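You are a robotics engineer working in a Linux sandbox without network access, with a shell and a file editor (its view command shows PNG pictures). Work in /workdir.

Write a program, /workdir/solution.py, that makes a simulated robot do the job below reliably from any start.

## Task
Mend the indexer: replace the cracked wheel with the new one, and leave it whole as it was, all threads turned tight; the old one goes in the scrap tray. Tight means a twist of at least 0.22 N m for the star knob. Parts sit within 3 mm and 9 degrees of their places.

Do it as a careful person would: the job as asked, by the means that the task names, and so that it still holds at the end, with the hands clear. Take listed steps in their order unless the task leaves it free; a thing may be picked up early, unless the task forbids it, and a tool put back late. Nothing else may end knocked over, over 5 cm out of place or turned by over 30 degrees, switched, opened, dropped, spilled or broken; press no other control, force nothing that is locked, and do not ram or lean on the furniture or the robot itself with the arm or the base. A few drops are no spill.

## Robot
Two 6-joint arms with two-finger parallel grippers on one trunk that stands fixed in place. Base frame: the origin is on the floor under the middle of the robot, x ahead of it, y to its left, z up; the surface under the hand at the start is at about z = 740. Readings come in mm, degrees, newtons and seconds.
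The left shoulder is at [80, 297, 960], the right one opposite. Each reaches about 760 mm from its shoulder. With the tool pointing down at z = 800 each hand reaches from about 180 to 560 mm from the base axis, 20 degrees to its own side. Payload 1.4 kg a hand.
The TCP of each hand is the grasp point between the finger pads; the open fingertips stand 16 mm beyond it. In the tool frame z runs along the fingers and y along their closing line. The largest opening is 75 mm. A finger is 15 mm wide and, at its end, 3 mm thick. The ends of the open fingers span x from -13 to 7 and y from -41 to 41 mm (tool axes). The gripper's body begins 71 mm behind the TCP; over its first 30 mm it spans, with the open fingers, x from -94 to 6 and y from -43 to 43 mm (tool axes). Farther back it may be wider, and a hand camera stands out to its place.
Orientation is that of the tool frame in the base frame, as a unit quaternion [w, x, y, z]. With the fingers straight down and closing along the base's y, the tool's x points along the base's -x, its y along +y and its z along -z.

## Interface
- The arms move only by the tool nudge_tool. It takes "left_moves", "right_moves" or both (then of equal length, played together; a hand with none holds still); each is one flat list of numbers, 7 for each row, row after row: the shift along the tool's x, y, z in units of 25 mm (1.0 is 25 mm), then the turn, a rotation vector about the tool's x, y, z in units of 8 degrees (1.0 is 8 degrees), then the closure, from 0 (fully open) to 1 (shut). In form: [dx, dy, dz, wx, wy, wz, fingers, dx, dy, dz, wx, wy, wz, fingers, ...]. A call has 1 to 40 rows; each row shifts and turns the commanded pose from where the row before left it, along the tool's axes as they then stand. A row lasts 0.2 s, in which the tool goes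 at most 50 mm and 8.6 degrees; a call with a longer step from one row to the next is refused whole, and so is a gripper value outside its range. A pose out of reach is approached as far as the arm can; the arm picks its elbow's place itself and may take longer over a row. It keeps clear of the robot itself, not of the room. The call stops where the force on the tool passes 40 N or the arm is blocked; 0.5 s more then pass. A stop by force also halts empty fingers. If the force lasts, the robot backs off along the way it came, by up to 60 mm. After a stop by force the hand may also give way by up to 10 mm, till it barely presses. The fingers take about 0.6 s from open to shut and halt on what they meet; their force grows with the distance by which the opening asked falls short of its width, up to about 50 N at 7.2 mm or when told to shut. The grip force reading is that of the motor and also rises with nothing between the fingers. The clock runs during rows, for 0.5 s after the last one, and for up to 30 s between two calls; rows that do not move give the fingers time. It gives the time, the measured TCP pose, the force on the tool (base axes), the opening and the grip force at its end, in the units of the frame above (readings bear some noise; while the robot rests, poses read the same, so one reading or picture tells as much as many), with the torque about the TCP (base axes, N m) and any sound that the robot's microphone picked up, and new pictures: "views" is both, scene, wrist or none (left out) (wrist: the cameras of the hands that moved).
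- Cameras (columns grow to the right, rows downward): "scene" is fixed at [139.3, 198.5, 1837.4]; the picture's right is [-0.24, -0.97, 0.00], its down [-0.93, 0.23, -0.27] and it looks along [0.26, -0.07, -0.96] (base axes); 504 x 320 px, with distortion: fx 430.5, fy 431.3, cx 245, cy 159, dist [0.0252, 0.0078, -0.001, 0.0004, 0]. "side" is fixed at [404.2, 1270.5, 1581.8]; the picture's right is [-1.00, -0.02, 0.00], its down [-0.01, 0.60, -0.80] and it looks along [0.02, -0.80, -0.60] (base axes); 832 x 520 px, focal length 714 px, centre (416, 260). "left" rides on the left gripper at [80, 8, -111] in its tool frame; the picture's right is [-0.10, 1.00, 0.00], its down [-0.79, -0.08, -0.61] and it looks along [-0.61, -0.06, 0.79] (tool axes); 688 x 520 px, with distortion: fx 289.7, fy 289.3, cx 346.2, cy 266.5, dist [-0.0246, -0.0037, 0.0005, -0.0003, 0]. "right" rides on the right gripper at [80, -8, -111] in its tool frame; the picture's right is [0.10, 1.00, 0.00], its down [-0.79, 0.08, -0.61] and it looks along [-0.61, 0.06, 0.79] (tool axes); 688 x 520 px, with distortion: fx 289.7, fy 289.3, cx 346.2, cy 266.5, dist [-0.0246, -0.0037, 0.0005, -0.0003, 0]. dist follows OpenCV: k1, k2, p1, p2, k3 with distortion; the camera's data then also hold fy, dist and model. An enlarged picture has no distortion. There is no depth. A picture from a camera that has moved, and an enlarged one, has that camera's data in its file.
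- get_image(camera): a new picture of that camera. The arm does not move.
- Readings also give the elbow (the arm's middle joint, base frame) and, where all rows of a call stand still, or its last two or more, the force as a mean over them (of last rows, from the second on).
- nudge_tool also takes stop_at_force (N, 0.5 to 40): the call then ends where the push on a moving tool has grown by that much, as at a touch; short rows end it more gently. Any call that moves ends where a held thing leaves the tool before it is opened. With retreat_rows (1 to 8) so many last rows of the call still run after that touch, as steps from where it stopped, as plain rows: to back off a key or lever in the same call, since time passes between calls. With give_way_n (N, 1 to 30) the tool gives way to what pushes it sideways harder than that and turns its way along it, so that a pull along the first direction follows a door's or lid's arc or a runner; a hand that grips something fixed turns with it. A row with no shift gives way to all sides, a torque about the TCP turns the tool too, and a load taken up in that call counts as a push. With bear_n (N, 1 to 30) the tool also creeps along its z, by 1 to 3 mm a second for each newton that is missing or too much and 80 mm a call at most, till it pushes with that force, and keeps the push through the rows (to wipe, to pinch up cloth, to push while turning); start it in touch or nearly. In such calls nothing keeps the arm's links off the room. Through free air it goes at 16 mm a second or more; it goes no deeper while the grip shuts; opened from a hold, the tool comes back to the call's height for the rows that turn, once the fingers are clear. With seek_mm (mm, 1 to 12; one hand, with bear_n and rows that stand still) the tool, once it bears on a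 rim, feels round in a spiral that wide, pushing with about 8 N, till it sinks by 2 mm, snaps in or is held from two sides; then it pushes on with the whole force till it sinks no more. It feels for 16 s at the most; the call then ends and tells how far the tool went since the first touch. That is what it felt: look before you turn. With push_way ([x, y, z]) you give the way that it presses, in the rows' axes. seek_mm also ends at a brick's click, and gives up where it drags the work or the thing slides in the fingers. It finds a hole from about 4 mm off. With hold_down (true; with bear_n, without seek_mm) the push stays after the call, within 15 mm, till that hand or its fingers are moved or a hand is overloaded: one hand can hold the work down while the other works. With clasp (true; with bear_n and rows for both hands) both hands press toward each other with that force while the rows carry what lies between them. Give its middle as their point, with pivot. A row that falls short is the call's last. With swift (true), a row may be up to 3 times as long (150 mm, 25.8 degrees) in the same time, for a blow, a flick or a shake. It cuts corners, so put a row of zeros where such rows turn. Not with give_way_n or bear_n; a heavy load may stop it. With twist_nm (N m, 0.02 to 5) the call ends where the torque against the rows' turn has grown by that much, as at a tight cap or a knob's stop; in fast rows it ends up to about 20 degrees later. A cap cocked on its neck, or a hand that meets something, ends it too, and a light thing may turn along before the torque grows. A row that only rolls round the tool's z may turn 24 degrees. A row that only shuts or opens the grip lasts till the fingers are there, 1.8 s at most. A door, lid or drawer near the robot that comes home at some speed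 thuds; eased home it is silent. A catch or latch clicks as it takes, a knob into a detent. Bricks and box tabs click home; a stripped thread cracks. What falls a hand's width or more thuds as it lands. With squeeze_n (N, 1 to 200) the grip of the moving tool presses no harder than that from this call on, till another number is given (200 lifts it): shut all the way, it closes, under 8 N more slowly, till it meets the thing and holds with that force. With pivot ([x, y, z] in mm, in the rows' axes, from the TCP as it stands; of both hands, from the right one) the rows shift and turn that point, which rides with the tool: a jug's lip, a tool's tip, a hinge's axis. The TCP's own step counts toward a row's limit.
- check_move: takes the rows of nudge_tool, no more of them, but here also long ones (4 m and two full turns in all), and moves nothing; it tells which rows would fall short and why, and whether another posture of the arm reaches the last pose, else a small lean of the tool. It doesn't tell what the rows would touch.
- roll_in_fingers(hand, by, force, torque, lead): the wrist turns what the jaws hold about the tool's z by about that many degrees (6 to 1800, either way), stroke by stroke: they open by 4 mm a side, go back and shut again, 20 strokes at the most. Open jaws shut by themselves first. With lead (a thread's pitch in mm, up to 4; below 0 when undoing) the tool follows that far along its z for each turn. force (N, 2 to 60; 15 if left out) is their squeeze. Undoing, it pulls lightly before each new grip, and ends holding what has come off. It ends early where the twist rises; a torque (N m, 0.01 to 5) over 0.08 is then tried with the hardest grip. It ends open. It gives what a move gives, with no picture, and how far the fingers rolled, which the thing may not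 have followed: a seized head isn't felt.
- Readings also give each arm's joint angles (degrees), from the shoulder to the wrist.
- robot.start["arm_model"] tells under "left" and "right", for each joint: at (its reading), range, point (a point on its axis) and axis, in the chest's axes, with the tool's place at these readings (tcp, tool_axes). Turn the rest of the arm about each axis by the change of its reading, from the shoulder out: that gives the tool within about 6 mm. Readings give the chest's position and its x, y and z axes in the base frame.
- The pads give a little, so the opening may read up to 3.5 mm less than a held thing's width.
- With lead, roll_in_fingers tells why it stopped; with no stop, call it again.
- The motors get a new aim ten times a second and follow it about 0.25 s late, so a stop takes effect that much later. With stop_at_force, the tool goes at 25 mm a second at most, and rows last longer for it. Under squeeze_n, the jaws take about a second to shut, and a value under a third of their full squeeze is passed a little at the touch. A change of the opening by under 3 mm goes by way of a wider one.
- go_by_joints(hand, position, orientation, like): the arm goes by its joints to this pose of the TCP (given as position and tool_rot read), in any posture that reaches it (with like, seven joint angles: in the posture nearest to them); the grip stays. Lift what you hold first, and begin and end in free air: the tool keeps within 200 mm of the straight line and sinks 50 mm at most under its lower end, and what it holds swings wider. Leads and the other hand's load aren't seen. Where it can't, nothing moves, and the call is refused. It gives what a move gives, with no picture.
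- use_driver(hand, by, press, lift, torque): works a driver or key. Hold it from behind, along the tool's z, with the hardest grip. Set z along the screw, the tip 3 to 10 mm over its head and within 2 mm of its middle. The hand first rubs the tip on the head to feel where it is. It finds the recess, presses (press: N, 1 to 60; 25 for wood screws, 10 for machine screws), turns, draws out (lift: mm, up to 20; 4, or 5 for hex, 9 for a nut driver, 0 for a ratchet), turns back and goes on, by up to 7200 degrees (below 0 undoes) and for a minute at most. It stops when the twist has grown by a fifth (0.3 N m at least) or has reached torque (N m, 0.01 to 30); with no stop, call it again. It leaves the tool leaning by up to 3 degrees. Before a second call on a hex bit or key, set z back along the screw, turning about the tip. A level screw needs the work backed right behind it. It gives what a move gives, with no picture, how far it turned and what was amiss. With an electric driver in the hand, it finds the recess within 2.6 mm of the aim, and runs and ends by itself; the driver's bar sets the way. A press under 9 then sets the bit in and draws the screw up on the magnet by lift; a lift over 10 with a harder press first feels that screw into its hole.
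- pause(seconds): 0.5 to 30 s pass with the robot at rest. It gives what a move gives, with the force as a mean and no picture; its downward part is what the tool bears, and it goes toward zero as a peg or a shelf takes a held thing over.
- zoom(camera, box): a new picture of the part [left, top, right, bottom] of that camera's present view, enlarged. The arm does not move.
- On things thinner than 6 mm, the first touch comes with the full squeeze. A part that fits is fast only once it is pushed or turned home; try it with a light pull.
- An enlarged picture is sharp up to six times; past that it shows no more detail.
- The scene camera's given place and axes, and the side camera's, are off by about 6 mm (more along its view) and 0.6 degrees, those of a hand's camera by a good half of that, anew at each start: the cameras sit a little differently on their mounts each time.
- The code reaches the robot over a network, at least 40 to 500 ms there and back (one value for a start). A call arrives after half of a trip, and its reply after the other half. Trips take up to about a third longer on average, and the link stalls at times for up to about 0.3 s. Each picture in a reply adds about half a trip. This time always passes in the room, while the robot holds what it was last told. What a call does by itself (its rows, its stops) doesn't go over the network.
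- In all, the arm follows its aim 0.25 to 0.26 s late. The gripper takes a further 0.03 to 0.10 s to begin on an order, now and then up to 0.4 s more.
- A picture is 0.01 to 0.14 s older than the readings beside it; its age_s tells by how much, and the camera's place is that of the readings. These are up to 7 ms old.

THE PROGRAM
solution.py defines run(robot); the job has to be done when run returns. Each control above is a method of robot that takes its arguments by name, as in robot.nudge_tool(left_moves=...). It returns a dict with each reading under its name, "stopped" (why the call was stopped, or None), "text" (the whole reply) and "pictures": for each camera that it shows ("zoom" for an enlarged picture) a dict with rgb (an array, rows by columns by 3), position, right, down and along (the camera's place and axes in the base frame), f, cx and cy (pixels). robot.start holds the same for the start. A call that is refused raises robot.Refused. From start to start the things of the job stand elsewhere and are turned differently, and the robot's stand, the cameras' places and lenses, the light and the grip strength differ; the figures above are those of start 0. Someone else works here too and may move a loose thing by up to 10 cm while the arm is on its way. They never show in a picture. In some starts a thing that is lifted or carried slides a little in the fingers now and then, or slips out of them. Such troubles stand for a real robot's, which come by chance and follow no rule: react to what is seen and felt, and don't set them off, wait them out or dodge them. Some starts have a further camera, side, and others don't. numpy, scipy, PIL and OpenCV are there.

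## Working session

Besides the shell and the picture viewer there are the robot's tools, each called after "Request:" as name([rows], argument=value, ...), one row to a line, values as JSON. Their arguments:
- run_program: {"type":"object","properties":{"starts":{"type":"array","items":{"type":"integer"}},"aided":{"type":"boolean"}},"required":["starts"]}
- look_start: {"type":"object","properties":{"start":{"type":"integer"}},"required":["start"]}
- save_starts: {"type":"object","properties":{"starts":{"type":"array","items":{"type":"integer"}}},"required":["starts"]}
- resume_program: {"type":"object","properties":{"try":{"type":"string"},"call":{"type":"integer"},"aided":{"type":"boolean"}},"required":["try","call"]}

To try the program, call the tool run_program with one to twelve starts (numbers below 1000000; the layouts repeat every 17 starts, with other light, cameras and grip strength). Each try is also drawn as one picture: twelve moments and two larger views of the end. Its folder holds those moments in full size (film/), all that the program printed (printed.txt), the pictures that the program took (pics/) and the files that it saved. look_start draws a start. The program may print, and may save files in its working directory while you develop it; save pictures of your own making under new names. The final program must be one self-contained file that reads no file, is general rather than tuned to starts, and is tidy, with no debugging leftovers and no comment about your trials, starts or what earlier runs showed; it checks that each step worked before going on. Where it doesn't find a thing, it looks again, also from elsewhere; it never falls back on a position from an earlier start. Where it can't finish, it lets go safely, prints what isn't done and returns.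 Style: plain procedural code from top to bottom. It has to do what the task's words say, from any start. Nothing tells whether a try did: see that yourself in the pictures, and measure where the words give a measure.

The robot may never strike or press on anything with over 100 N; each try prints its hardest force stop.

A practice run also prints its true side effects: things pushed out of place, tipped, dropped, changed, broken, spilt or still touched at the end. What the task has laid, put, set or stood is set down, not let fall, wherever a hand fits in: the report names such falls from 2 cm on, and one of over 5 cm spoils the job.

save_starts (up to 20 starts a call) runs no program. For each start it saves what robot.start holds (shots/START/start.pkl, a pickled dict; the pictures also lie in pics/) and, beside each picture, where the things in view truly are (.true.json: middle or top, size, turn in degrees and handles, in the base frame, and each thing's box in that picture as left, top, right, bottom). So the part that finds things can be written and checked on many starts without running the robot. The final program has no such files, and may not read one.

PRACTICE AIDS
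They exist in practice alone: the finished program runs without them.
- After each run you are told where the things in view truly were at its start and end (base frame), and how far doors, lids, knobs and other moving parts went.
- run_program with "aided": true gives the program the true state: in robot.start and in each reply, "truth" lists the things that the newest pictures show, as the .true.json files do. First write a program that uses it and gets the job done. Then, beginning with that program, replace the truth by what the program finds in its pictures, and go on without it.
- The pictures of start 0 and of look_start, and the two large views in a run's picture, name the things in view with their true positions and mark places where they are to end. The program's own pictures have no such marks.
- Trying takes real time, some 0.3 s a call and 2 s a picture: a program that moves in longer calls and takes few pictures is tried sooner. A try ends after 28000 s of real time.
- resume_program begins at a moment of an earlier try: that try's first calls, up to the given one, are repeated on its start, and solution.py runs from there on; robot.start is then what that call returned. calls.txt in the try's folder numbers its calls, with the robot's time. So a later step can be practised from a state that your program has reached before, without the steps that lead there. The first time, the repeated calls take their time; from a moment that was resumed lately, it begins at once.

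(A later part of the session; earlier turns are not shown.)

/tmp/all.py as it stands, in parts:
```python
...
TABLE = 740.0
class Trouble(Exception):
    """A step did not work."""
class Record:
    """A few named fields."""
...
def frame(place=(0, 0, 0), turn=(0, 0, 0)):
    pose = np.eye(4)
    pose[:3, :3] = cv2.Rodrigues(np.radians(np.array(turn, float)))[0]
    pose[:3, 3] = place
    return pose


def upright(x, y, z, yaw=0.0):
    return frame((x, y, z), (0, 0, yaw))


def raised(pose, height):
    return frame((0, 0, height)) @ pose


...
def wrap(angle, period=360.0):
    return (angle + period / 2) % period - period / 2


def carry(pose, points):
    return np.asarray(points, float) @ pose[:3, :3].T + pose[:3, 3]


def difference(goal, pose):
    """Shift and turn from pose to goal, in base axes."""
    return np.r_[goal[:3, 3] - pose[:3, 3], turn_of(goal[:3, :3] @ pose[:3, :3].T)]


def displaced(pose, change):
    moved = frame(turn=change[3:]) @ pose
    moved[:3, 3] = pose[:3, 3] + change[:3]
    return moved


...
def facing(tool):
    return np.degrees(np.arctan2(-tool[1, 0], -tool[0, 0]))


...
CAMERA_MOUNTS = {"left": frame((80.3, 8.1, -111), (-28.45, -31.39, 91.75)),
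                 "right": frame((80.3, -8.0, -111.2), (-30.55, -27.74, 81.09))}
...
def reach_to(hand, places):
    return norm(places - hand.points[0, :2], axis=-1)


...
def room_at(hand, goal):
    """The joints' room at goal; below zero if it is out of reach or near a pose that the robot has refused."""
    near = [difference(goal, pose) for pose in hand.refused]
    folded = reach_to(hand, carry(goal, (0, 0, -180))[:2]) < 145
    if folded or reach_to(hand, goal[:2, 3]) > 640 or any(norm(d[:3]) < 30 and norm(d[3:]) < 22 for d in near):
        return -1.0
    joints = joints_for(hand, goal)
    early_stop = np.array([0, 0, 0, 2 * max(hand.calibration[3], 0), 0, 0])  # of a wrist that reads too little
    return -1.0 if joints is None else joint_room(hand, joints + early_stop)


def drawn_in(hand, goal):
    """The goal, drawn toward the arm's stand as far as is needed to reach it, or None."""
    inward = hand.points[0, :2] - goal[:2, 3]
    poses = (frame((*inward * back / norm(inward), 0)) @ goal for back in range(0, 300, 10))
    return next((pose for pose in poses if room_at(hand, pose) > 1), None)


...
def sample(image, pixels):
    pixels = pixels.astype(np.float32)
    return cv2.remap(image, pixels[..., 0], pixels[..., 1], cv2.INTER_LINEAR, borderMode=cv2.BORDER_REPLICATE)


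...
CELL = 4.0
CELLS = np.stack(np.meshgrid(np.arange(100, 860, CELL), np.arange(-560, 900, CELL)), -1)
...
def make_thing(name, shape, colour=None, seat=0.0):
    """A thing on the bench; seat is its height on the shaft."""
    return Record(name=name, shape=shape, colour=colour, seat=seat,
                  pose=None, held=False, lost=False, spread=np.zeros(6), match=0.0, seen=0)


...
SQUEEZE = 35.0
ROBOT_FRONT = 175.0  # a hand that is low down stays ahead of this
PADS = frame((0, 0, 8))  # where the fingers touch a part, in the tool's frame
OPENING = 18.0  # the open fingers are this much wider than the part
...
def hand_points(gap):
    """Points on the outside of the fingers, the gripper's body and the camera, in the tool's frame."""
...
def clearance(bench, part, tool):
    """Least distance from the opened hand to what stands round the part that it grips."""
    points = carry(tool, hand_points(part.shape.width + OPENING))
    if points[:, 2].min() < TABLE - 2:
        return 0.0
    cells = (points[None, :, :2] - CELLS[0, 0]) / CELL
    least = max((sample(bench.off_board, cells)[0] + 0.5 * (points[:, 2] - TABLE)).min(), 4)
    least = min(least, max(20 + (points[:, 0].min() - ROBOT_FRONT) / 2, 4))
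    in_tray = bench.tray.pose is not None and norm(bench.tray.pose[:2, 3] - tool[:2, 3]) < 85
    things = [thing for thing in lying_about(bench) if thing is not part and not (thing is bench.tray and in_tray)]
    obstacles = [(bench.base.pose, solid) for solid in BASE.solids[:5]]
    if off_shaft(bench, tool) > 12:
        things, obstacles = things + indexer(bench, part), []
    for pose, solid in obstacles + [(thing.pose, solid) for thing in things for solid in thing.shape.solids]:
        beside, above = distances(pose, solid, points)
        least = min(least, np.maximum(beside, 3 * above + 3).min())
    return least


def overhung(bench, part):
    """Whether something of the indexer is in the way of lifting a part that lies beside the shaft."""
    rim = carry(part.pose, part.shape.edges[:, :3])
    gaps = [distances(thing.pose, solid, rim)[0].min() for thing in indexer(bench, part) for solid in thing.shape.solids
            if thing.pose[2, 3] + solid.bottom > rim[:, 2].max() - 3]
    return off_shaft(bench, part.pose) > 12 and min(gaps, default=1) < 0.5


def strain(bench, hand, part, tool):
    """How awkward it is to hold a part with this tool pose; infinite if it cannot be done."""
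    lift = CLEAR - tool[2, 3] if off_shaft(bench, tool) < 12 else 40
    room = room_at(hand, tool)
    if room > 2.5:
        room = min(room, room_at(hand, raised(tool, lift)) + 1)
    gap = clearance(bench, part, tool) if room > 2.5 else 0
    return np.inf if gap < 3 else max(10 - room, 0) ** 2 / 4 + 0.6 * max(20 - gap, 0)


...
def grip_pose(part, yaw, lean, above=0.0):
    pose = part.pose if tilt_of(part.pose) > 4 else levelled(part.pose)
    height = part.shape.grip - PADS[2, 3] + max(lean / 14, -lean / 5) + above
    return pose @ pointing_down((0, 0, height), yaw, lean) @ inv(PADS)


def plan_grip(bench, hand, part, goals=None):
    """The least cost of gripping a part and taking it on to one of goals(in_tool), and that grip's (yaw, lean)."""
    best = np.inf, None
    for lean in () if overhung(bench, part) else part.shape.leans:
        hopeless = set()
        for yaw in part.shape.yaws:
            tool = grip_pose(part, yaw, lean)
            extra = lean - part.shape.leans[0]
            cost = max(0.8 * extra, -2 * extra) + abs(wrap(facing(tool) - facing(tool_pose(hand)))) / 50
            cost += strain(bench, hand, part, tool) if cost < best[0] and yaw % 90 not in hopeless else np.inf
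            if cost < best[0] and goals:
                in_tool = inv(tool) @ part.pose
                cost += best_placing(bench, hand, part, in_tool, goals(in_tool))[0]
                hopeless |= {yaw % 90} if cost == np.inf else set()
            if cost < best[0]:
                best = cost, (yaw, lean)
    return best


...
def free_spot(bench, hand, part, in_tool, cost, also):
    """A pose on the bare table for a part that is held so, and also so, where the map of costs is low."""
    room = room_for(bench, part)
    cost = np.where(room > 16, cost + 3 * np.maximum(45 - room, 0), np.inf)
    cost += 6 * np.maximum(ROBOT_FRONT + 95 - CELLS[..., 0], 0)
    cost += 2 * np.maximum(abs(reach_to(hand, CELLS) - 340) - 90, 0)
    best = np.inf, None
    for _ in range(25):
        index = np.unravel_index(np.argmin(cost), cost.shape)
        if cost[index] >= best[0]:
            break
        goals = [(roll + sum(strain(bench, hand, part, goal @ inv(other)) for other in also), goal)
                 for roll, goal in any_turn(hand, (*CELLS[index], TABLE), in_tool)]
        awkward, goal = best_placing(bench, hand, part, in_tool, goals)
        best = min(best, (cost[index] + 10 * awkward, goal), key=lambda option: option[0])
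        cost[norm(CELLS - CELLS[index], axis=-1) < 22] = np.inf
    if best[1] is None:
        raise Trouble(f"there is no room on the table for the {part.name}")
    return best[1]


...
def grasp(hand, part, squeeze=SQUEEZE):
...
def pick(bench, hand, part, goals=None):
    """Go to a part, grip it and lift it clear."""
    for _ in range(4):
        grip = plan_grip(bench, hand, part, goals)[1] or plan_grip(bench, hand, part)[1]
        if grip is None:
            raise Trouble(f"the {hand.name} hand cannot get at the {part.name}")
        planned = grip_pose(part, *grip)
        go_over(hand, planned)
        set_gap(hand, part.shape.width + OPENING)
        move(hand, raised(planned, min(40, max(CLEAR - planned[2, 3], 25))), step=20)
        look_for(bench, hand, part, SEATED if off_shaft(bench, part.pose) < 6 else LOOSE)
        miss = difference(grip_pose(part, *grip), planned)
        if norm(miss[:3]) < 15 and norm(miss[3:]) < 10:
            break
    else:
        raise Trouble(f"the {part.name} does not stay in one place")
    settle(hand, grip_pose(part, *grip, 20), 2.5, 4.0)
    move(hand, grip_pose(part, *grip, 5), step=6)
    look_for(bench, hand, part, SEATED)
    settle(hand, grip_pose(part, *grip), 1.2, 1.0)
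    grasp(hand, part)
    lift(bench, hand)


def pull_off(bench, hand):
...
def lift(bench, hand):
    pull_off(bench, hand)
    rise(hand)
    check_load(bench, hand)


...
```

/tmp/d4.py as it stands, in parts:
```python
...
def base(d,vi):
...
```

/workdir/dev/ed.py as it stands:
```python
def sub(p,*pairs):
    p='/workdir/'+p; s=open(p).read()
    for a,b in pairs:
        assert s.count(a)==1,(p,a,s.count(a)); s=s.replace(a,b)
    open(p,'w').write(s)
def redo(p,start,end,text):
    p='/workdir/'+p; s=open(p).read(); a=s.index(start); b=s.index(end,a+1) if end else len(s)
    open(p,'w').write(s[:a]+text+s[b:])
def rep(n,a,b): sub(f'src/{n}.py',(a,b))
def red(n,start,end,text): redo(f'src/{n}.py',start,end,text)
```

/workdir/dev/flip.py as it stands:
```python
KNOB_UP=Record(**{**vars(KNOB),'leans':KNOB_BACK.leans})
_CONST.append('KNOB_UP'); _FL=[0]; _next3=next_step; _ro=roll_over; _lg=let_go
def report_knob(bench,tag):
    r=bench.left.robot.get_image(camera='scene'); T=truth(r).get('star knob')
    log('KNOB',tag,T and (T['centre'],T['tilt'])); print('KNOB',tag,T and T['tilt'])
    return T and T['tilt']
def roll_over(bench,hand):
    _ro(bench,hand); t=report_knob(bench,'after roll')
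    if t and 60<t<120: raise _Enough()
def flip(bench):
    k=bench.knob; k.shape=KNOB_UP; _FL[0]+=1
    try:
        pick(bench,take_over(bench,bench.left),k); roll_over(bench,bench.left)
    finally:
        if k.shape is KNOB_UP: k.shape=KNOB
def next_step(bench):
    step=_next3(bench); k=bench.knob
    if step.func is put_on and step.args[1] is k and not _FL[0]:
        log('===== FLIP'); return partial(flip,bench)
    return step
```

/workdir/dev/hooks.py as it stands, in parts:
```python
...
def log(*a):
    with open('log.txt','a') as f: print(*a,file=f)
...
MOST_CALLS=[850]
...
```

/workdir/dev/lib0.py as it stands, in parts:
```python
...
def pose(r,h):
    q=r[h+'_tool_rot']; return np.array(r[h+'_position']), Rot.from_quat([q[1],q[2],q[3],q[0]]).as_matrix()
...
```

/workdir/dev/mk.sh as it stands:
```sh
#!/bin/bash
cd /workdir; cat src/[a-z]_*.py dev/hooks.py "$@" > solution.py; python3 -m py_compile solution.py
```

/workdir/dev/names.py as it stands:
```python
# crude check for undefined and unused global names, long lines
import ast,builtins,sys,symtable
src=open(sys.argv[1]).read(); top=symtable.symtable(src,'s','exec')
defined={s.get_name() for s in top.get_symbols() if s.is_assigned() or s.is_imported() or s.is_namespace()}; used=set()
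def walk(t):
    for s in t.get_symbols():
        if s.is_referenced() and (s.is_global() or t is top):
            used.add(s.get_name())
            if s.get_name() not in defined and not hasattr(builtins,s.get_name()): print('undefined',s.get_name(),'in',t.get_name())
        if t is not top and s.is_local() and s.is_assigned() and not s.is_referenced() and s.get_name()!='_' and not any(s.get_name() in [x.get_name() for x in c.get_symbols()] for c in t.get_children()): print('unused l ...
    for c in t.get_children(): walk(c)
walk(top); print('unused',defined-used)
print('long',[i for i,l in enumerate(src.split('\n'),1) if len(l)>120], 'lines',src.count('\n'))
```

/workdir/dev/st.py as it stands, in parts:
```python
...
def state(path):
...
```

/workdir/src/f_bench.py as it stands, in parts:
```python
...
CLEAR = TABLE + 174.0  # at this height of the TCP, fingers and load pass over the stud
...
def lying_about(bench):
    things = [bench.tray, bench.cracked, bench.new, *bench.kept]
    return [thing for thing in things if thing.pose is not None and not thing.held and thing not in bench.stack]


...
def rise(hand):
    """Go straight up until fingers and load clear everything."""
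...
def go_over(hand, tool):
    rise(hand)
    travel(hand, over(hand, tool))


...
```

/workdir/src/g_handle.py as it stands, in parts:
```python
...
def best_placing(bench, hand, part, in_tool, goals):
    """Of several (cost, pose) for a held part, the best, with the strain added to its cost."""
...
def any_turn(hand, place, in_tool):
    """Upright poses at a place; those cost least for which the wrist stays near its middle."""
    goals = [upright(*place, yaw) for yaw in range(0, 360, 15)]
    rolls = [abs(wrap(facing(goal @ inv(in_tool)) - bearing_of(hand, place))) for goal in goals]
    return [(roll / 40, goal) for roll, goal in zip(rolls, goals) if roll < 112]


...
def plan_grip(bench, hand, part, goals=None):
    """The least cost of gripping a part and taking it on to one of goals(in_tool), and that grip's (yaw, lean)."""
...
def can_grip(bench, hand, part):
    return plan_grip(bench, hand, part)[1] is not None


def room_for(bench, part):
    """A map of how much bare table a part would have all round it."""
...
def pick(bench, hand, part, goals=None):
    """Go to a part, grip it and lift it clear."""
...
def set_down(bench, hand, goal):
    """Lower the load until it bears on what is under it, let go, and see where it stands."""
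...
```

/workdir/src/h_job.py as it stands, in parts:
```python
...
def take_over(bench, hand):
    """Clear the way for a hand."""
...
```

```bash
cd /workdir; cp -r src dev/old/src_032; python3 - <<'E'
import sys; sys.path.insert(0,'dev')
from ed import *
rep('g_handle','''ROBOT_FRONT = 175.0  # a hand that is low down stays ahead of this
''','''BEAM_MIDDLE, BEAM_HALF = np.array([30, 0, 815]), np.array([120, 430, 35])  # the beam that carries the arms
''')
rep('g_handle','''    least = min(least, max(20 + (points[:, 0].min() - ROBOT_FRONT) / 2, 4))
''','')
rep('g_handle','''def overhung(bench, part):''','''def off_beam(hand, part, tool):
    """Least distance from the robot's beam to the opened hand and its camera's line of sight; below zero inside."""
    sight_line = np.linspace(PADS[:3, 3], CAMERA_MOUNTS[hand.name][:3, 3], 12)
    beyond = abs(carry(tool, np.vstack([hand_points(part.shape.width + OPENING), sight_line])) - BEAM_MIDDLE) - BEAM_HALF
    return (norm(np.maximum(beyond, 0), axis=1) + np.minimum(beyond.max(1), 0)).min()


def overhung(bench, part):''')
rep('g_handle','''    return np.inf if gap < 3 else max(10 - room, 0) ** 2 / 4 + 0.6 * max(20 - gap, 0)
''','''    if gap < 3:
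        return np.inf
    return max(10 - room, 0) ** 2 / 4 + 0.6 * max(20 - gap, 0) + 3 * max(25 - off_beam(hand, part, tool), 0)
''')
rep('g_handle','''            cost += strain(bench, hand, part, tool) if cost < best[0] and yaw''','''            cost += 15 * sum(is_near(tool, failed, 15, 40) for failed in part.tried)
            cost += strain(bench, hand, part, tool) if cost < best[0] and yaw''')
rep('g_handle','''np.maximum(ROBOT_FRONT + 95 - CELLS[..., 0], 0)''','''np.maximum(BEAM_MIDDLE[0] + BEAM_HALF[0] + 120 - CELLS[..., 0], 0)''')
rep('g_handle','''        planned = grip_pose(part, *grip)
        go_over''','''        planned = grip_pose(part, *grip)
        part.tried.append(planned)
        go_over''')
rep('g_handle','''        miss = difference(grip_pose(part, *grip), planned)
        if norm(miss[:3]) < 15 and norm(miss[3:]) < 10:
            break
''','''        if is_near(grip_pose(part, *grip), planned, 15, 10):
            break
''')
rep('g_handle','''    grasp(hand, part)
    lift(bench, hand)
''','''    grasp(hand, part)
    lift(bench, hand)
    part.tried.clear()
''')
rep('a_head','''def displaced(pose, change):''','''def is_near(one, other, distance, angle):
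    miss = difference(one, other)
    return norm(miss[:3]) < distance and norm(miss[3:]) < angle


def displaced(pose, change):''')
rep('c_arm','''    near = [difference(goal, pose) for pose in hand.refused]
''','')
rep('c_arm','''any(norm(d[:3]) < 30 and norm(d[3:]) < 22 for d in near)''','''any(is_near(goal, pose, 30, 22) for pose in hand.refused)''')
rep('c_arm','''    """The goal, drawn toward the arm's stand as far as is needed to reach it, or None."""
    inward = hand.points[0, :2] - goal[:2, 3]
''','''    """The goal, drawn toward the middle of the arm's range as far as is needed to reach it, or None."""
    inward = (hand.points[0, :2] - goal[:2, 3]) * (1 if reach_to(hand, goal[:2, 3]) > 280 else -1)
''')
rep('f_bench','''    """A thing on the bench; seat is its height on the shaft."""
    return Record(name=name, shape=shape, colour=colour, seat=seat,
''','''    """A thing on the bench; seat is its height on the shaft, tried holds the grips that did not get it."""
    return Record(name=name, shape=shape, colour=colour, seat=seat, tried=[],
''')
E
cat src/[a-z]_*.py > /tmp/all.py; python3 dev/names.py /tmp/all.py | grep -v "unused local"; cat dev/st.py; ls runs/031_start81/state*.pkl | wc -l; grep -n "=====" runs/031_start81/log.txt | cut -c1-80; grep -l "put_on" runs/031*/log.txt
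```

```text
unused {'run'}
long [1121] lines 1719
# offline: load a saved state
import sys,glob,pickle,types
exec(open('/workdir/dev/off.py').read())
class Fake:
    Refused=type('Refused',(Exception,),{})
def conv(o,seen):
    if id(o) in seen: return seen[id(o)]
    if isinstance(o,types.SimpleNamespace):
        r=Record(); seen[id(o)]=r; vars(r).update({k:conv(v,seen) for k,v in vars(o).items()}); return r
    if isinstance(o,list): return [conv(v,seen) for v in o]
    return o
def state(path):
    class U(pickle.Unpickler):
        def persistent_load(s,i): return Fake if i=='robot' else globals()[i]
        def find_class(s,m,n): return Record if n=='Record' else super().find_class(m,n)
    b=conv(U(open(path,'rb')).load()[3],{})
    for k,v in dict(working=b.left,scrapped=False,tight=False).items(): vars(b).setdefault(k,v)
    for h in (b.left,b.right): vars(h).setdefault('refused',[])
    return b
24
2:===== get_ready cpu 1
35:===== set_aside star knob left cpu 24
118:===== set_aside washer left cpu 44
143:===== set_aside timing cam left cpu 49
168:===== set_aside pocket wheel left cpu 54
196:===== set_aside spacer left cpu 58
223:===== scrap cpu 62
260:===== put_on new wheel cpu 70
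293:===== put_on spacer cpu 76
331:===== set_aside spacer left cpu 85
354:===== put_on spacer cpu 89
388:===== put_on pocket wheel cpu 96
420:===== put_on timing cam cpu 103
448:===== put_on washer cpu 111
486:===== set_aside washer left cpu 124
510:===== put_on washer cpu 130
540:===== put_on star knob cpu 137
541:===== FLIP
573:===== search star knob cpu 141
608:===== put_on star knob cpu 152
663:===== search star knob cpu 164
698:===== put_on star knob cpu 174
757:===== search star knob cpu 186
792:===== put_on star knob cpu 197
823:===== fasten cpu 206
runs/031_start2008/log.txt
runs/031_start2017/log.txt
runs/031_start72/log.txt
runs/031_start76/log.txt
runs/031_start80/log.txt
runs/031_start81/log.txt
runs/031_start82/log.txt
runs/031_start83/log.txt
runs/031_start84/log.txt
runs/031_start85/log.txt
runs/031_start86/log.txt
runs/031_start88/log.txt
```

```bash
cd /workdir; python3 - <<'E'
import sys; sys.path.insert(0,'dev')
from ed import *
rep('g_handle','''    beyond = abs(carry(tool, np.vstack([hand_points(part.shape.width + OPENING), sight_line])) - BEAM_MIDDLE) - BEAM_HALF
''','''    points = carry(tool, np.vstack([hand_points(part.shape.width + OPENING), sight_line]))
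    beyond = abs(points - BEAM_MIDDLE) - BEAM_HALF
''')
sub('dev/st.py',("    return b\n","    for t in (b.cracked,b.new,*b.kept): vars(t).setdefault('tried',[])\n    return b\n"))
E
cat > dev/nearmap.py <<'E'
exec(open('/workdir/dev/st.py').read())
import time
b=state('runs/031_start81/state16.pkl'); h=b.left; print(b.base.pose[:3,3],[p.name for p in b.stack],h.calibration[:9])
b.base.pose[:2,3]=[430,120]; b.off_board[:]=400
for part in (b.knob,b.kept[0],b.kept[1]):
    b.stack=[b.new,*b.kept][:[b.new,*b.kept].index(part)]
    for t in [b.new,*b.kept]:
        if t not in b.stack: t.pose=None
    print(part.name)
    for x in (190,210,230,250,270):
        row=[]
        for y in (60,140,220,300,380,460):
            part.pose=upright(x,y,TABLE,10); t0=time.time()
            c,g=plan_grip(b,h,part,partial(seatings,b,h,part)); tag=' '
            if g is None: c,g=plan_grip(b,h,part); tag='p'
            if g is None: row.append('      none'+(' R' if can_grip(b,b.right,part) else '  ')+'       '); continue
            T=grip_pose(part,*g); o=drawn_in(h,raised(T,CLEAR-T[2,3]))
            row.append(f'{tag}{wrap(facing(T)):4.0f}/{g[1]:3d} b{off_beam(h,part,T):3.0f} o{-1 if o is None else norm(o[:2,3]-T[:2,3]):2.0f} ')
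        print(x,'|'.join(row))
E
time python3 dev/nearmap.py
```

```text
[358.29  26.3  740.  ] ['new wheel', 'spacer', 'pocket wheel', 'timing cam', 'washer'] [-0.46 -0.79  1.41 -1.    2.46 -0.94 -2.74 -9.57 -1.  ]
star knob
190    -5/-24 b 24 o 0 |   -5/-24 b 24 o 0 |   -5/-24 b 24 o 0 |   -5/-24 b 24 o 0 |   -5/-24 b 24 o 0 |  100/-12 b 19 o 0 
210   -35/-24 b 31 o10 |  -35/-24 b 31 o 0 |  -35/-24 b 31 o 0 |  -35/-24 b 31 o 0 |  -35/-24 b 31 o 0 |   85/  0 b 24 o 0 
230   -65/-12 b 22 o 0 |   70/  0 b 15 o 0 |   70/  0 b 15 o 0 |   70/  0 b 15 o 0 |  -65/  0 b 16 o 0 |  -35/  0 b 34 o 0 
250   -65/  0 b 31 o 0 |  -65/  0 b 31 o 0 |  -65/  0 b 31 o 0 |  -65/  0 b 31 o 0 |  -65/  0 b 36 o 0 |  -50/  0 b 43 o 0 
270   -50/  0 b 32 o 0 |  -65/  0 b 51 o 0 |  -50/  0 b 32 o 0 |  -50/  0 b 32 o 0 |  -50/  0 b 34 o 0 |  -50/  0 b 63 o 0 
spacer
190    -5/-24 b 24 o 0 |   -5/-24 b 24 o 0 |   -5/-24 b 24 o 0 |   -5/-24 b 24 o 0 |   -5/-24 b 24 o 0 |  100/-12 b 19 o 0 
210   -35/-24 b 32 o10 |  -35/-24 b 32 o 0 |  -35/-24 b 32 o 0 |  -35/-24 b 32 o 0 |  -35/-24 b 32 o 0 |   85/  0 b 24 o 0 
230    55/-12 b 23 o 0 |   70/  0 b 15 o 0 |   70/  0 b 15 o 0 |   70/  0 b 15 o 0 |  -65/  0 b 16 o 0 |  -35/  0 b 34 o 0 
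250   -65/  0 b 31 o 0 |  -65/  0 b 31 o 0 |  -65/  0 b 31 o 0 |  -65/  0 b 31 o 0 |  -65/  0 b 36 o 0 |  -50/  0 b 43 o 0 
270   -50/  0 b 32 o 0 |  -50/  0 b 32 o 0 |  -50/  0 b 32 o 0 |  -50/  0 b 32 o 0 |  -50/  0 b 34 o 0 |  -50/  0 b 63 o 0 
pocket wheel
190    10/-24 b 24 o 0 |   10/-24 b 24 o 0 |   10/-24 b 24 o 0 |   10/-24 b 24 o 0 |   10/-24 b 24 o 0 |  100/-12 b 21 o 0 
210    10/-12 b 19 o 0 |   10/-12 b 19 o 0 |   10/-12 b 19 o 0 |   10/-12 b 19 o 0 |   10/-12 b 19 o 0 |   85/  0 b 24 o 0 
230   -50/-12 b 26 o 0 |  -50/-12 b 26 o 0 |  -50/-12 b 26 o 0 |  -50/-12 b 26 o 0 |  -50/-12 b 26 o 0 |   85/  0 b 29 o 0 
250   -65/  0 b 31 o 0 |   70/  0 b 35 o 0 |   70/  0 b 35 o 0 |   70/  0 b 35 o 0 |   70/  0 b 35 o 0 |   70/  0 b 39 o 0 
270    55/  0 b 38 o 0 |   55/  0 b 38 o 0 |   55/  0 b 38 o 0 |   55/  0 b 38 o 0 |   55/  0 b 38 o 0 |   55/  0 b 38 o 0 
real	1m34.974s
user	1m34.778s
sys	0m0.168s
```

```bash
cd /workdir; cat > dev/near.py <<'E'
MOST_CALLS[0]=1000
_next4=next_step; _NEAR={}
def near_beam(bench,part):
    hand=take_over(bench,bench.left); shape=part.shape; leans=shape.leans; shape.leans=(-24,)
    def goals(in_tool,spot): return any_turn(hand,(*spot,TABLE),in_tool)
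    room=room_for(bench,part); spots=[]
    for _ in range(400):
        s=np.array([_rng.uniform(172+shape.radius,205+shape.radius),_rng.uniform(120,480)])
        others=[bench.base,*[t for t in lying_about(bench) if t is not part]]
        if all(norm(t.pose[:2,3]-s)>t.shape.radius+shape.radius+25 for t in others) and sample(room,((s+[40,0]-CELLS[0,0])/CELL)[None,None])[0,0]>0: spots.append(s)
    try:
        spot=next((s for s in spots[:4] if plan_grip(bench,hand,part,partial(goals,spot=s))[1] is not None),None)
        if spot is None: log('no near spot',len(spots)); return
        pick(bench,hand,part,partial(goals,spot=spot))
    finally: shape.leans=leans
    goal=best_placing(bench,hand,part,part.pose,goals(part.pose,spot))[1]
    if goal is None: raise Trouble('dev: no near goal')
    go_over(hand,goal@inv(part.pose)); set_down(bench,hand,goal); rise(hand)
    log('NEAR',part.name,goal[:2,3].round()); print('NEAR',part.name,goal[:2,3].round())
    part.pose=frame((70,_rng.uniform(-50,50),0))@part.pose
def next_step(bench):
    if not _NEAR:
        names=[p.name for p in bench.kept[:4]]; _rng.shuffle(names); _NEAR.update({n:k<1 for k,n in enumerate(names)})
        _NEAR['star knob']=_rng.random()<0.5; _FL[0]=int(_NEAR['star knob'])
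    step=_next4(bench)
    if step.func is put_on and _NEAR.get(step.args[1].name):
        _NEAR[step.args[1].name]=False; log('===== NEAR BEAM'); return partial(near_beam,bench,step.args[1])
    return step
E
dev/mk.sh dev/flip.py dev/near.py; df -h /workdir | tail -1
```

```text
/dev/vda        252G   27G   55G  33% /
```

Request:
run_program(starts=[108,72,76,80,81,82,83,84,85,86,88,94], aided=true)

```text
start 108: the program ran to its end; ended at 963 s after 535 calls; force stops 0; side effects: none; picture: runs/033_start108/film.png
truly, at the start (base frame, mm): indexer base middle [373.0, 224.0, 806.0], turned -75.0 degrees; new wheel middle [385.0, 447.0, 753.0], turned 80.0 degrees; pocket wheel middle [373.0, 224.0, 830.0], turned -75.0 degrees; timing cam middle [373.0, 224.0, 845.0], turned -75.0 degrees; clamp washer middle [373.0, 224.0, 854.0], turned -75.0 degrees; star knob middle [373.0, 224.0, 867.0], turned -75.0 degrees; cracked wheel middle [373.0, 224.0, 799.0], turned -75.0 degrees; scrap tray top [336.0, -22.0, 744.0], turned -89.0 degrees; scrap tray middle [336.0, -22.0, 754.0], turned -89.0 degrees; spares tray middle [387.0, 474.0, 745.0], turned -107.0 degrees; indexer leaflet middle [656.0, 170.0, 873.0], turned -98.0 degrees
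truly, at the end (base frame, mm): indexer base middle [373.0, 224.0, 806.0], turned -75.0 degrees; new wheel middle [373.0, 224.0, 799.0], turned 15.0 degrees; pocket wheel middle [372.0, 223.0, 830.0], turned -75.0 degrees; timing cam middle [372.0, 224.0, 845.0], turned 16.0 degrees; clamp washer middle [372.0, 223.0, 854.0], turned -75.0 degrees; star knob middle [205.0, 152.0, 750.0], turned -166.0 degrees; cracked wheel middle [334.0, -20.0, 753.0], turned -1.0 degrees; scrap tray top [336.0, -22.0, 744.0], turned -89.0 degrees; spares tray middle [387.0, 474.0, 745.0], turned -107.0 degrees; indexer leaflet middle [658.0, 169.0, 873.0], turned -99.0 degrees; scrap tray middle [336.0, -22.0, 754.0], turned -89.0 degrees
NEAR timing cam [215. 463.]
Trouble: the timing cam is not where it was
NEAR star knob [210. 151.]
Trouble: the star knob is not where it was
Trouble: the left hand falls short of [201. 159. 797.]
Trouble: the left hand falls short of [197. 161. 796.]
Trouble: the left hand falls short of [198. 157. 794.]
Trouble: the left hand falls short of [197. 156. 797.]
Not done: the star knob is not on the shaft

start 72: the program ran to its end; ended at 911 s after 605 calls; force stops 0; side effects: sw knob is still touched; picture: runs/033_start72/film.png
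truly, at the start (base frame, mm): indexer base middle [416.0, 225.0, 806.0], turned -105.0 degrees; new wheel middle [386.0, 460.0, 753.0], turned 32.0 degrees; pocket wheel middle [416.0, 225.0, 830.0], turned -105.0 degrees; timing cam middle [416.0, 225.0, 845.0], turned -105.0 degrees; clamp washer middle [416.0, 225.0, 854.0], turned -105.0 degrees; star knob middle [416.0, 225.0, 867.0], turned -105.0 degrees; cracked wheel middle [416.0, 225.0, 799.0], turned -105.0 degrees; scrap tray top [358.0, -46.0, 744.0], turned -97.0 degrees; scrap tray middle [358.0, -46.0, 754.0], turned -97.0 degrees; spares tray middle [380.0, 487.0, 745.0], turned -61.0 degrees
truly, at the end (base frame, mm): indexer base middle [416.0, 225.0, 806.0], turned -105.0 degrees; new wheel middle [415.0, 225.0, 799.0], turned 165.0 degrees; pocket wheel middle [416.0, 225.0, 830.0], turned -104.0 degrees; timing cam middle [416.0, 225.0, 845.0], turned 165.0 degrees; clamp washer middle [415.0, 225.0, 854.0], turned -15.0 degrees; star knob middle [419.0, 236.0, 900.0], turned -120.0 degrees; cracked wheel middle [361.0, -55.0, 753.0], turned -135.0 degrees; scrap tray top [358.0, -46.0, 744.0], turned -97.0 degrees; spares tray middle [380.0, 487.0, 745.0], turned -61.0 degrees; indexer leaflet middle [740.0, 228.0, 873.0], turned -102.0 degrees; scrap tray middle [358.0, -46.0, 754.0], turned -97.0 degrees
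NEAR timing cam [206. 178.]
Trouble: the timing cam is not where it was
KNOB after roll 180
KNOB after roll 0
Trouble: the indexer is not seen where it should be
Trouble: the indexer is not seen where it should be
Trouble: the indexer is not seen where it should be
Trouble: the indexer is not seen where it should be
Trouble: the indexer is not seen where it should be
Trouble: the indexer is not seen where it should be
Trouble: the indexer is not seen where it should be
Not done: the star knob is not on the shaft

start 76: the program ran to its end; ended at 1103 s after 593 calls; force stops 0; side effects: none; picture: runs/033_start76/film.png
truly, at the start (base frame, mm): indexer base middle [481.0, 110.0, 806.0], turned -124.0 degrees; new wheel middle [571.0, 470.0, 753.0], turned -77.0 degrees; wheel spacer middle [481.0, 110.0, 815.0], turned -124.0 degrees; pocket wheel middle [481.0, 110.0, 830.0], turned -124.0 degrees; timing cam middle [481.0, 110.0, 845.0], turned -124.0 degrees; clamp washer middle [481.0, 110.0, 854.0], turned -124.0 degrees; star knob middle [481.0, 110.0, 867.0], turned -124.0 degrees; cracked wheel middle [481.0, 110.0, 799.0], turned -124.0 degrees; scrap tray top [550.0, -134.0, 744.0], turned -73.0 degrees; scrap tray middle [550.0, -134.0, 754.0], turned -73.0 degrees; spares tray middle [572.0, 478.0, 745.0], turned -55.0 degrees
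truly, at the end (base frame, mm): indexer base middle [481.0, 110.0, 806.0], turned -124.0 degrees; new wheel middle [480.0, 110.0, 799.0], turned -124.0 degrees; wheel spacer middle [480.0, 111.0, 815.0], turned 135.0 degrees; pocket wheel middle [481.0, 110.0, 830.0], turned -124.0 degrees; timing cam middle [481.0, 110.0, 845.0], turned -124.0 degrees; clamp washer middle [481.0, 110.0, 854.0], turned 0.0 degrees; star knob middle [355.0, 296.0, 750.0], turned 149.0 degrees; cracked wheel middle [546.0, -138.0, 753.0], turned 165.0 degrees; scrap tray top [550.0, -134.0, 744.0], turned -73.0 degrees; spares tray middle [572.0, 478.0, 745.0], turned -55.0 degrees; scrap tray middle [550.0, -134.0, 754.0], turned -73.0 degrees
KNOB after roll 180
KNOB after roll 0
Trouble: the left hand cannot get near [338. 294. 914.]
Trouble: the left hand cannot get near [338. 294. 914.]
Trouble: the left hand cannot get near [338. 294. 914.]
Trouble: the left hand cannot get near [338. 294. 914.]
Trouble: the left hand cannot get near [338. 294. 914.]
Trouble: the left hand cannot get near [338. 294. 914.]
Trouble: the left hand cannot get near [338. 294. 914.]
Not done: the star knob is not on the shaft

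start 80: the program ran to its end; ended at 1190 s after 728 calls; force stops 0; side effects: none; picture: runs/033_start80/film.png
truly, at the start (base frame, mm): indexer base middle [426.0, 52.0, 806.0], turned -44.0 degrees; new wheel middle [401.0, 329.0, 753.0], turned 158.0 degrees; pocket wheel middle [426.0, 52.0, 830.0], turned -44.0 degrees; timing cam middle [426.0, 52.0, 845.0], turned -44.0 degrees; clamp washer middle [426.0, 52.0, 854.0], turned -44.0 degrees; star knob middle [426.0, 52.0, 867.0], turned -44.0 degrees; cracked wheel middle [426.0, 52.0, 799.0], turned -44.0 degrees; scrap tray top [407.0, -219.0, 744.0], turned -105.0 degrees; scrap tray middle [407.0, -219.0, 754.0], turned -105.0 degrees; spares tray middle [428.0, 309.0, 745.0], turned -80.0 degrees
truly, at the end (base frame, mm): indexer base middle [426.0, 52.0, 806.0], turned -45.0 degrees; new wheel middle [426.0, 52.0, 799.0], turned 45.0 degrees; pocket wheel middle [426.0, 52.0, 830.0], turned -48.0 degrees; timing cam middle [426.0, 52.0, 844.0], turned -50.0 degrees; clamp washer middle [426.0, 51.0, 853.0], turned -9.0 degrees; star knob middle [426.0, 52.0, 867.0], turned -23.0 degrees; cracked wheel middle [409.0, -218.0, 753.0], turned -74.0 degrees; scrap tray top [407.0, -219.0, 744.0], turned -105.0 degrees; spares tray middle [428.0, 309.0, 745.0], turned -80.0 degrees; scrap tray middle [407.0, -219.0, 754.0], turned -105.0 degrees
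NEAR washer [212. 370.]
Trouble: the washer is not where it was
KNOB after roll 180
KNOB after roll 0
The indexer is mended.

start 81: the program ran to its end; ended at 1257 s after 661 calls; force stops 0; side effects: none; picture: runs/033_start81/film.png
truly, at the start (base frame, mm): indexer base middle [358.0, 26.0, 806.0], turned -141.0 degrees; new wheel middle [351.0, 265.0, 753.0], turned 15.0 degrees; pocket wheel middle [358.0, 26.0, 830.0], turned -141.0 degrees; timing cam middle [358.0, 26.0, 845.0], turned -141.0 degrees; clamp washer middle [358.0, 26.0, 854.0], turned -141.0 degrees; star knob middle [358.0, 26.0, 867.0], turned -141.0 degrees; cracked wheel middle [358.0, 26.0, 799.0], turned -141.0 degrees; scrap tray top [406.0, -250.0, 744.0], turned -79.0 degrees; scrap tray middle [406.0, -250.0, 754.0], turned -79.0 degrees; spares tray middle [384.0, 263.0, 745.0], turned -78.0 degrees; indexer leaflet middle [664.0, -6.0, 873.0], turned -88.0 degrees
truly, at the end (base frame, mm): indexer base middle [358.0, 26.0, 806.0], turned -141.0 degrees; new wheel middle [358.0, 26.0, 799.0], turned 38.0 degrees; pocket wheel middle [358.0, 26.0, 830.0], turned -144.0 degrees; timing cam middle [358.0, 26.0, 844.0], turned 123.0 degrees; clamp washer middle [357.0, 26.0, 853.0], turned 167.0 degrees; star knob middle [358.0, 26.0, 867.0], turned 37.0 degrees; cracked wheel middle [403.0, -252.0, 753.0], turned 74.0 degrees; scrap tray top [406.0, -250.0, 744.0], turned -79.0 degrees; spares tray middle [385.0, 264.0, 745.0], turned -78.0 degrees; scrap tray middle [406.0, -250.0, 754.0], turned -79.0 degrees
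Trouble: the washer slipped out of the left hand
NEAR spacer [203. 216.]
Trouble: the spacer is not where it was
Trouble: the timing cam is not where it was
NEAR star knob [223. 380.]
Trouble: the star knob is not where it was
The indexer is mended.

start 82: the program ran to its end; ended at 695 s after 461 calls; force stops 0; side effects: sw clamp is still touched; picture: runs/033_start82/film.png
truly, at the start (base frame, mm): indexer base middle [402.0, 105.0, 806.0], turned -53.0 degrees; new wheel middle [381.0, 442.0, 753.0], turned 23.0 degrees; pocket wheel middle [402.0, 105.0, 830.0], turned -53.0 degrees; timing cam middle [402.0, 105.0, 845.0], turned -53.0 degrees; clamp washer middle [402.0, 105.0, 854.0], turned -53.0 degrees; star knob middle [402.0, 105.0, 867.0], turned -53.0 degrees; cracked wheel middle [402.0, 105.0, 799.0], turned -53.0 degrees; scrap tray top [548.0, -239.0, 744.0], turned -93.0 degrees; spares tray middle [389.0, 421.0, 745.0], turned -118.0 degrees; scrap tray middle [548.0, -239.0, 754.0], turned -93.0 degrees
truly, at the end (base frame, mm): indexer base middle [402.0, 105.0, 806.0], turned -53.0 degrees; new wheel middle [402.0, 106.0, 799.0], turned -143.0 degrees; pocket wheel middle [402.0, 106.0, 830.0], turned -54.0 degrees; timing cam middle [402.0, 105.0, 845.0], turned -53.0 degrees; clamp washer middle [214.0, 192.0, 899.0], turned -104.0 degrees; star knob middle [487.0, 254.0, 750.0], turned -75.0 degrees; cracked wheel middle [544.0, -241.0, 753.0], turned -105.0 degrees; scrap tray top [548.0, -239.0, 744.0], turned -93.0 degrees; spares tray middle [389.0, 421.0, 745.0], turned -118.0 degrees; scrap tray middle [548.0, -239.0, 754.0], turned -93.0 degrees
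Trouble: the washer does not come down to its place
Trouble: the left hand cannot get near [316. 316. 914.]
Trouble: the left hand cannot get near [316. 316. 914.]
Trouble: the left hand cannot get near [316. 316. 914.]
Trouble: the left hand cannot get near [316. 316. 914.]
Trouble: the left hand cannot get near [316. 316. 914.]
Trouble: the left hand cannot get near [316. 316. 914.]
Not done: the washer is not on the shaft, the star knob is not on the shaft

start 83: the program ran to its end; ended at 1078 s after 652 calls; force stops 0; side effects: none; picture: runs/033_start83/film.png
truly, at the start (base frame, mm): indexer base middle [342.0, 44.0, 806.0], turned -41.0 degrees; new wheel middle [462.0, 282.0, 753.0], turned 167.0 degrees; pocket wheel middle [342.0, 44.0, 830.0], turned -41.0 degrees; timing cam middle [342.0, 44.0, 845.0], turned -41.0 degrees; clamp washer middle [342.0, 44.0, 854.0], turned -41.0 degrees; star knob middle [342.0, 44.0, 867.0], turned -41.0 degrees; cracked wheel middle [342.0, 44.0, 799.0], turned -41.0 degrees; scrap tray top [414.0, -280.0, 744.0], turned -70.0 degrees; scrap tray middle [414.0, -280.0, 754.0], turned -70.0 degrees; spares tray middle [461.0, 310.0, 745.0], turned -102.0 degrees
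truly, at the end (base frame, mm): indexer base middle [342.0, 44.0, 806.0], turned -41.0 degrees; new wheel middle [343.0, 44.0, 799.0], turned 49.0 degrees; pocket wheel middle [342.0, 44.0, 830.0], turned -44.0 degrees; timing cam middle [342.0, 44.0, 844.0], turned -46.0 degrees; clamp washer middle [343.0, 44.0, 853.0], turned 36.0 degrees; star knob middle [342.0, 44.0, 867.0], turned 80.0 degrees; cracked wheel middle [423.0, -282.0, 753.0], turned -180.0 degrees; scrap tray top [414.0, -280.0, 744.0], turned -70.0 degrees; scrap tray middle [414.0, -280.0, 754.0], turned -70.0 degrees; spares tray middle [461.0, 310.0, 745.0], turned -102.0 degrees
NEAR washer [205. 443.]
Trouble: the washer is not where it was
Trouble: the star knob is not where it was
The indexer is mended.

start 84: the program ran to its end; ended at 1674 s after 1000 calls; force stops 0; side effects: sw clamp on the floor; picture: runs/033_start84/film.png
truly, at the start (base frame, mm): indexer base middle [390.0, 54.0, 806.0], turned -122.0 degrees; new wheel middle [498.0, 310.0, 753.0], turned -52.0 degrees; pocket wheel middle [390.0, 54.0, 830.0], turned -122.0 degrees; timing cam middle [390.0, 54.0, 845.0], turned -122.0 degrees; clamp washer middle [390.0, 54.0, 854.0], turned -122.0 degrees; star knob middle [390.0, 54.0, 867.0], turned -122.0 degrees; cracked wheel middle [390.0, 54.0, 799.0], turned -122.0 degrees; scrap tray top [474.0, -224.0, 744.0], turned -57.0 degrees; scrap tray middle [474.0, -224.0, 754.0], turned -57.0 degrees; spares tray middle [511.0, 331.0, 745.0], turned -94.0 degrees
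truly, at the end (base frame, mm): indexer base middle [390.0, 54.0, 806.0], turned -122.0 degrees; new wheel middle [390.0, 54.0, 799.0], turned 148.0 degrees; pocket wheel middle [390.0, 54.0, 830.0], turned -122.0 degrees; timing cam middle [390.0, 54.0, 845.0], turned -122.0 degrees; clamp washer middle [557.0, 248.0, 4.0], turned -90.0 degrees; star knob middle [333.0, 236.0, 750.0], turned -135.0 degrees; cracked wheel middle [484.0, -230.0, 753.0], turned 105.0 degrees; scrap tray top [474.0, -224.0, 744.0], turned -57.0 degrees; scrap tray middle [474.0, -224.0, 754.0], turned -57.0 degrees; spares tray middle [511.0, 331.0, 745.0], turned -94.0 degrees
Trouble: the washer is not where it was
Trouble: the washer was not found
Trouble: the washer was not found
CALL BUDGET USED UP

start 85: the program ran to its end; ended at 1181 s after 718 calls; force stops 0; side effects: none; picture: runs/033_start85/film.png
truly, at the start (base frame, mm): indexer base middle [424.0, 162.0, 806.0], turned -104.0 degrees; new wheel middle [401.0, 530.0, 753.0], turned -135.0 degrees; pocket wheel middle [424.0, 162.0, 830.0], turned -104.0 degrees; timing cam middle [424.0, 162.0, 845.0], turned -104.0 degrees; clamp washer middle [424.0, 162.0, 854.0], turned -104.0 degrees; star knob middle [424.0, 162.0, 867.0], turned -104.0 degrees; cracked wheel middle [424.0, 162.0, 799.0], turned -104.0 degrees; scrap tray top [449.0, -80.0, 744.0], turned -88.0 degrees; scrap tray middle [449.0, -80.0, 754.0], turned -88.0 degrees; spares tray middle [426.0, 502.0, 745.0], turned -100.0 degrees; indexer leaflet middle [717.0, 188.0, 873.0], turned -108.0 degrees
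truly, at the end (base frame, mm): indexer base middle [424.0, 162.0, 806.0], turned -104.0 degrees; new wheel middle [424.0, 162.0, 799.0], turned 166.0 degrees; pocket wheel middle [424.0, 162.0, 830.0], turned -107.0 degrees; timing cam middle [424.0, 162.0, 844.0], turned -109.0 degrees; clamp washer middle [425.0, 162.0, 853.0], turned -84.0 degrees; star knob middle [424.0, 162.0, 867.0], turned 177.0 degrees; cracked wheel middle [444.0, -78.0, 753.0], turned -135.0 degrees; scrap tray top [449.0, -80.0, 744.0], turned -88.0 degrees; spares tray middle [426.0, 502.0, 745.0], turned -100.0 degrees; scrap tray middle [449.0, -80.0, 754.0], turned -88.0 degrees
NEAR washer [209. 426.]
Trouble: the washer is not where it was
NEAR star knob [205. 385.]
Trouble: the star knob is not where it was
Trouble: the left hand cannot reach [427. 162. 885.]
Trouble: the star knob slipped out of the left hand
The indexer is mended.

start 86: the program ran to its end; ended at 887 s after 543 calls; force stops 0; side effects: none; picture: runs/033_start86/film.png
truly, at the start (base frame, mm): indexer base middle [349.0, 62.0, 806.0], turned -91.0 degrees; new wheel middle [366.0, 245.0, 749.0], turned 38.0 degrees; pocket wheel middle [349.0, 62.0, 830.0], turned -91.0 degrees; timing cam middle [349.0, 62.0, 845.0], turned -91.0 degrees; clamp washer middle [349.0, 62.0, 854.0], turned -91.0 degrees; star knob middle [349.0, 62.0, 867.0], turned -91.0 degrees; cracked wheel middle [349.0, 62.0, 799.0], turned -91.0 degrees; scrap tray top [399.0, -202.0, 744.0], turned -87.0 degrees; scrap tray middle [399.0, -202.0, 754.0], turned -87.0 degrees; spares tray middle [368.0, 413.0, 745.0], turned -82.0 degrees
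truly, at the end (base frame, mm): indexer base middle [349.0, 61.0, 806.0], turned -91.0 degrees; new wheel middle [349.0, 62.0, 799.0], turned -91.0 degrees; pocket wheel middle [349.0, 62.0, 830.0], turned -91.0 degrees; timing cam middle [349.0, 62.0, 845.0], turned 89.0 degrees; clamp washer middle [349.0, 62.0, 854.0], turned -30.0 degrees; star knob middle [215.0, 261.0, 750.0], turned -30.0 degrees; cracked wheel middle [398.0, -214.0, 753.0], turned 120.0 degrees; scrap tray top [399.0, -202.0, 744.0], turned -87.0 degrees; spares tray middle [368.0, 413.0, 745.0], turned -82.0 degrees; scrap tray middle [399.0, -202.0, 754.0], turned -87.0 degrees
Trouble: the timing cam is not where it was
NEAR star knob [217. 269.]
Trouble: the star knob is not where it was
Trouble: the left hand falls short of [207. 266. 793.]
Trouble: the left hand falls short of [209. 274. 911.]
Trouble: the left hand falls short of [241. 261. 911.]
Trouble: the left hand falls short of [268. 254. 907.]
Not done: the star knob is not on the shaft

start 88: the program ran to its end; ended at 1286 s after 673 calls; force stops 0; side effects: none; picture: runs/033_start88/film.png
truly, at the start (base frame, mm): indexer base middle [459.0, 99.0, 806.0], turned -127.0 degrees; new wheel middle [515.0, 463.0, 753.0], turned -54.0 degrees; pocket wheel middle [459.0, 99.0, 830.0], turned -127.0 degrees; timing cam middle [459.0, 99.0, 845.0], turned -127.0 degrees; clamp washer middle [459.0, 99.0, 854.0], turned -127.0 degrees; star knob middle [459.0, 99.0, 867.0], turned -127.0 degrees; cracked wheel middle [459.0, 99.0, 799.0], turned -127.0 degrees; scrap tray top [467.0, -145.0, 744.0], turned -86.0 degrees; scrap tray middle [467.0, -145.0, 754.0], turned -86.0 degrees
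truly, at the end (base frame, mm): indexer base middle [459.0, 99.0, 806.0], turned -127.0 degrees; new wheel middle [458.0, 99.0, 799.0], turned 52.0 degrees; pocket wheel middle [459.0, 99.0, 830.0], turned -130.0 degrees; timing cam middle [459.0, 99.0, 844.0], turned -132.0 degrees; clamp washer middle [459.0, 99.0, 853.0], turned 157.0 degrees; star knob middle [459.0, 99.0, 867.0], turned 32.0 degrees; cracked wheel middle [468.0, -151.0, 753.0], turned -180.0 degrees; scrap tray top [467.0, -146.0, 744.0], turned -86.0 degrees; spares tray middle [539.0, 470.0, 745.0], turned -81.0 degrees; scrap tray middle [467.0, -146.0, 754.0], turned -86.0 degrees
Trouble: the star knob is not where it was
Trouble: the star knob is not where it was
Trouble: the star knob slipped out of the left hand
The indexer is mended.

start 94: the program ran to its end; ended at 2373 s after 1000 calls; force stops 0; side effects: none; picture: runs/033_start94/film.png
truly, at the start (base frame, mm): indexer base middle [310.0, 81.0, 806.0], turned -41.0 degrees; new wheel middle [418.0, 410.0, 753.0], turned -78.0 degrees; pocket wheel middle [310.0, 81.0, 830.0], turned -41.0 degrees; timing cam middle [310.0, 81.0, 845.0], turned -41.0 degrees; clamp washer middle [310.0, 81.0, 854.0], turned -41.0 degrees; star knob middle [310.0, 81.0, 867.0], turned -41.0 degrees; cracked wheel middle [310.0, 81.0, 799.0], turned -41.0 degrees; scrap tray top [361.0, -150.0, 744.0], turned -98.0 degrees; scrap tray middle [361.0, -150.0, 754.0], turned -98.0 degrees; spares tray middle [410.0, 408.0, 745.0], turned -78.0 degrees
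truly, at the end (base frame, mm): indexer base middle [310.0, 81.0, 806.0], turned -41.0 degrees; new wheel middle [310.0, 81.0, 799.0], turned 139.0 degrees; pocket wheel middle [311.0, 81.0, 830.0], turned -41.0 degrees; timing cam middle [310.0, 81.0, 845.0], turned 48.0 degrees; clamp washer middle [310.0, 81.0, 854.0], turned -167.0 degrees; star knob middle [380.0, 287.0, 760.0], turned -126.0 degrees; cracked wheel middle [361.0, -156.0, 753.0], turned 178.0 degrees; scrap tray top [361.0, -150.0, 744.0], turned -98.0 degrees; spares tray middle [410.0, 408.0, 745.0], turned -78.0 degrees; scrap tray middle [361.0, -150.0, 754.0], turned -98.0 degrees
NEAR timing cam [215. 410.]
Trouble: the timing cam is not where it was
Trouble: the star knob is not where it was
Trouble: the star knob is not where it was
Trouble: the star knob was not found
CALL BUDGET USED UP
```

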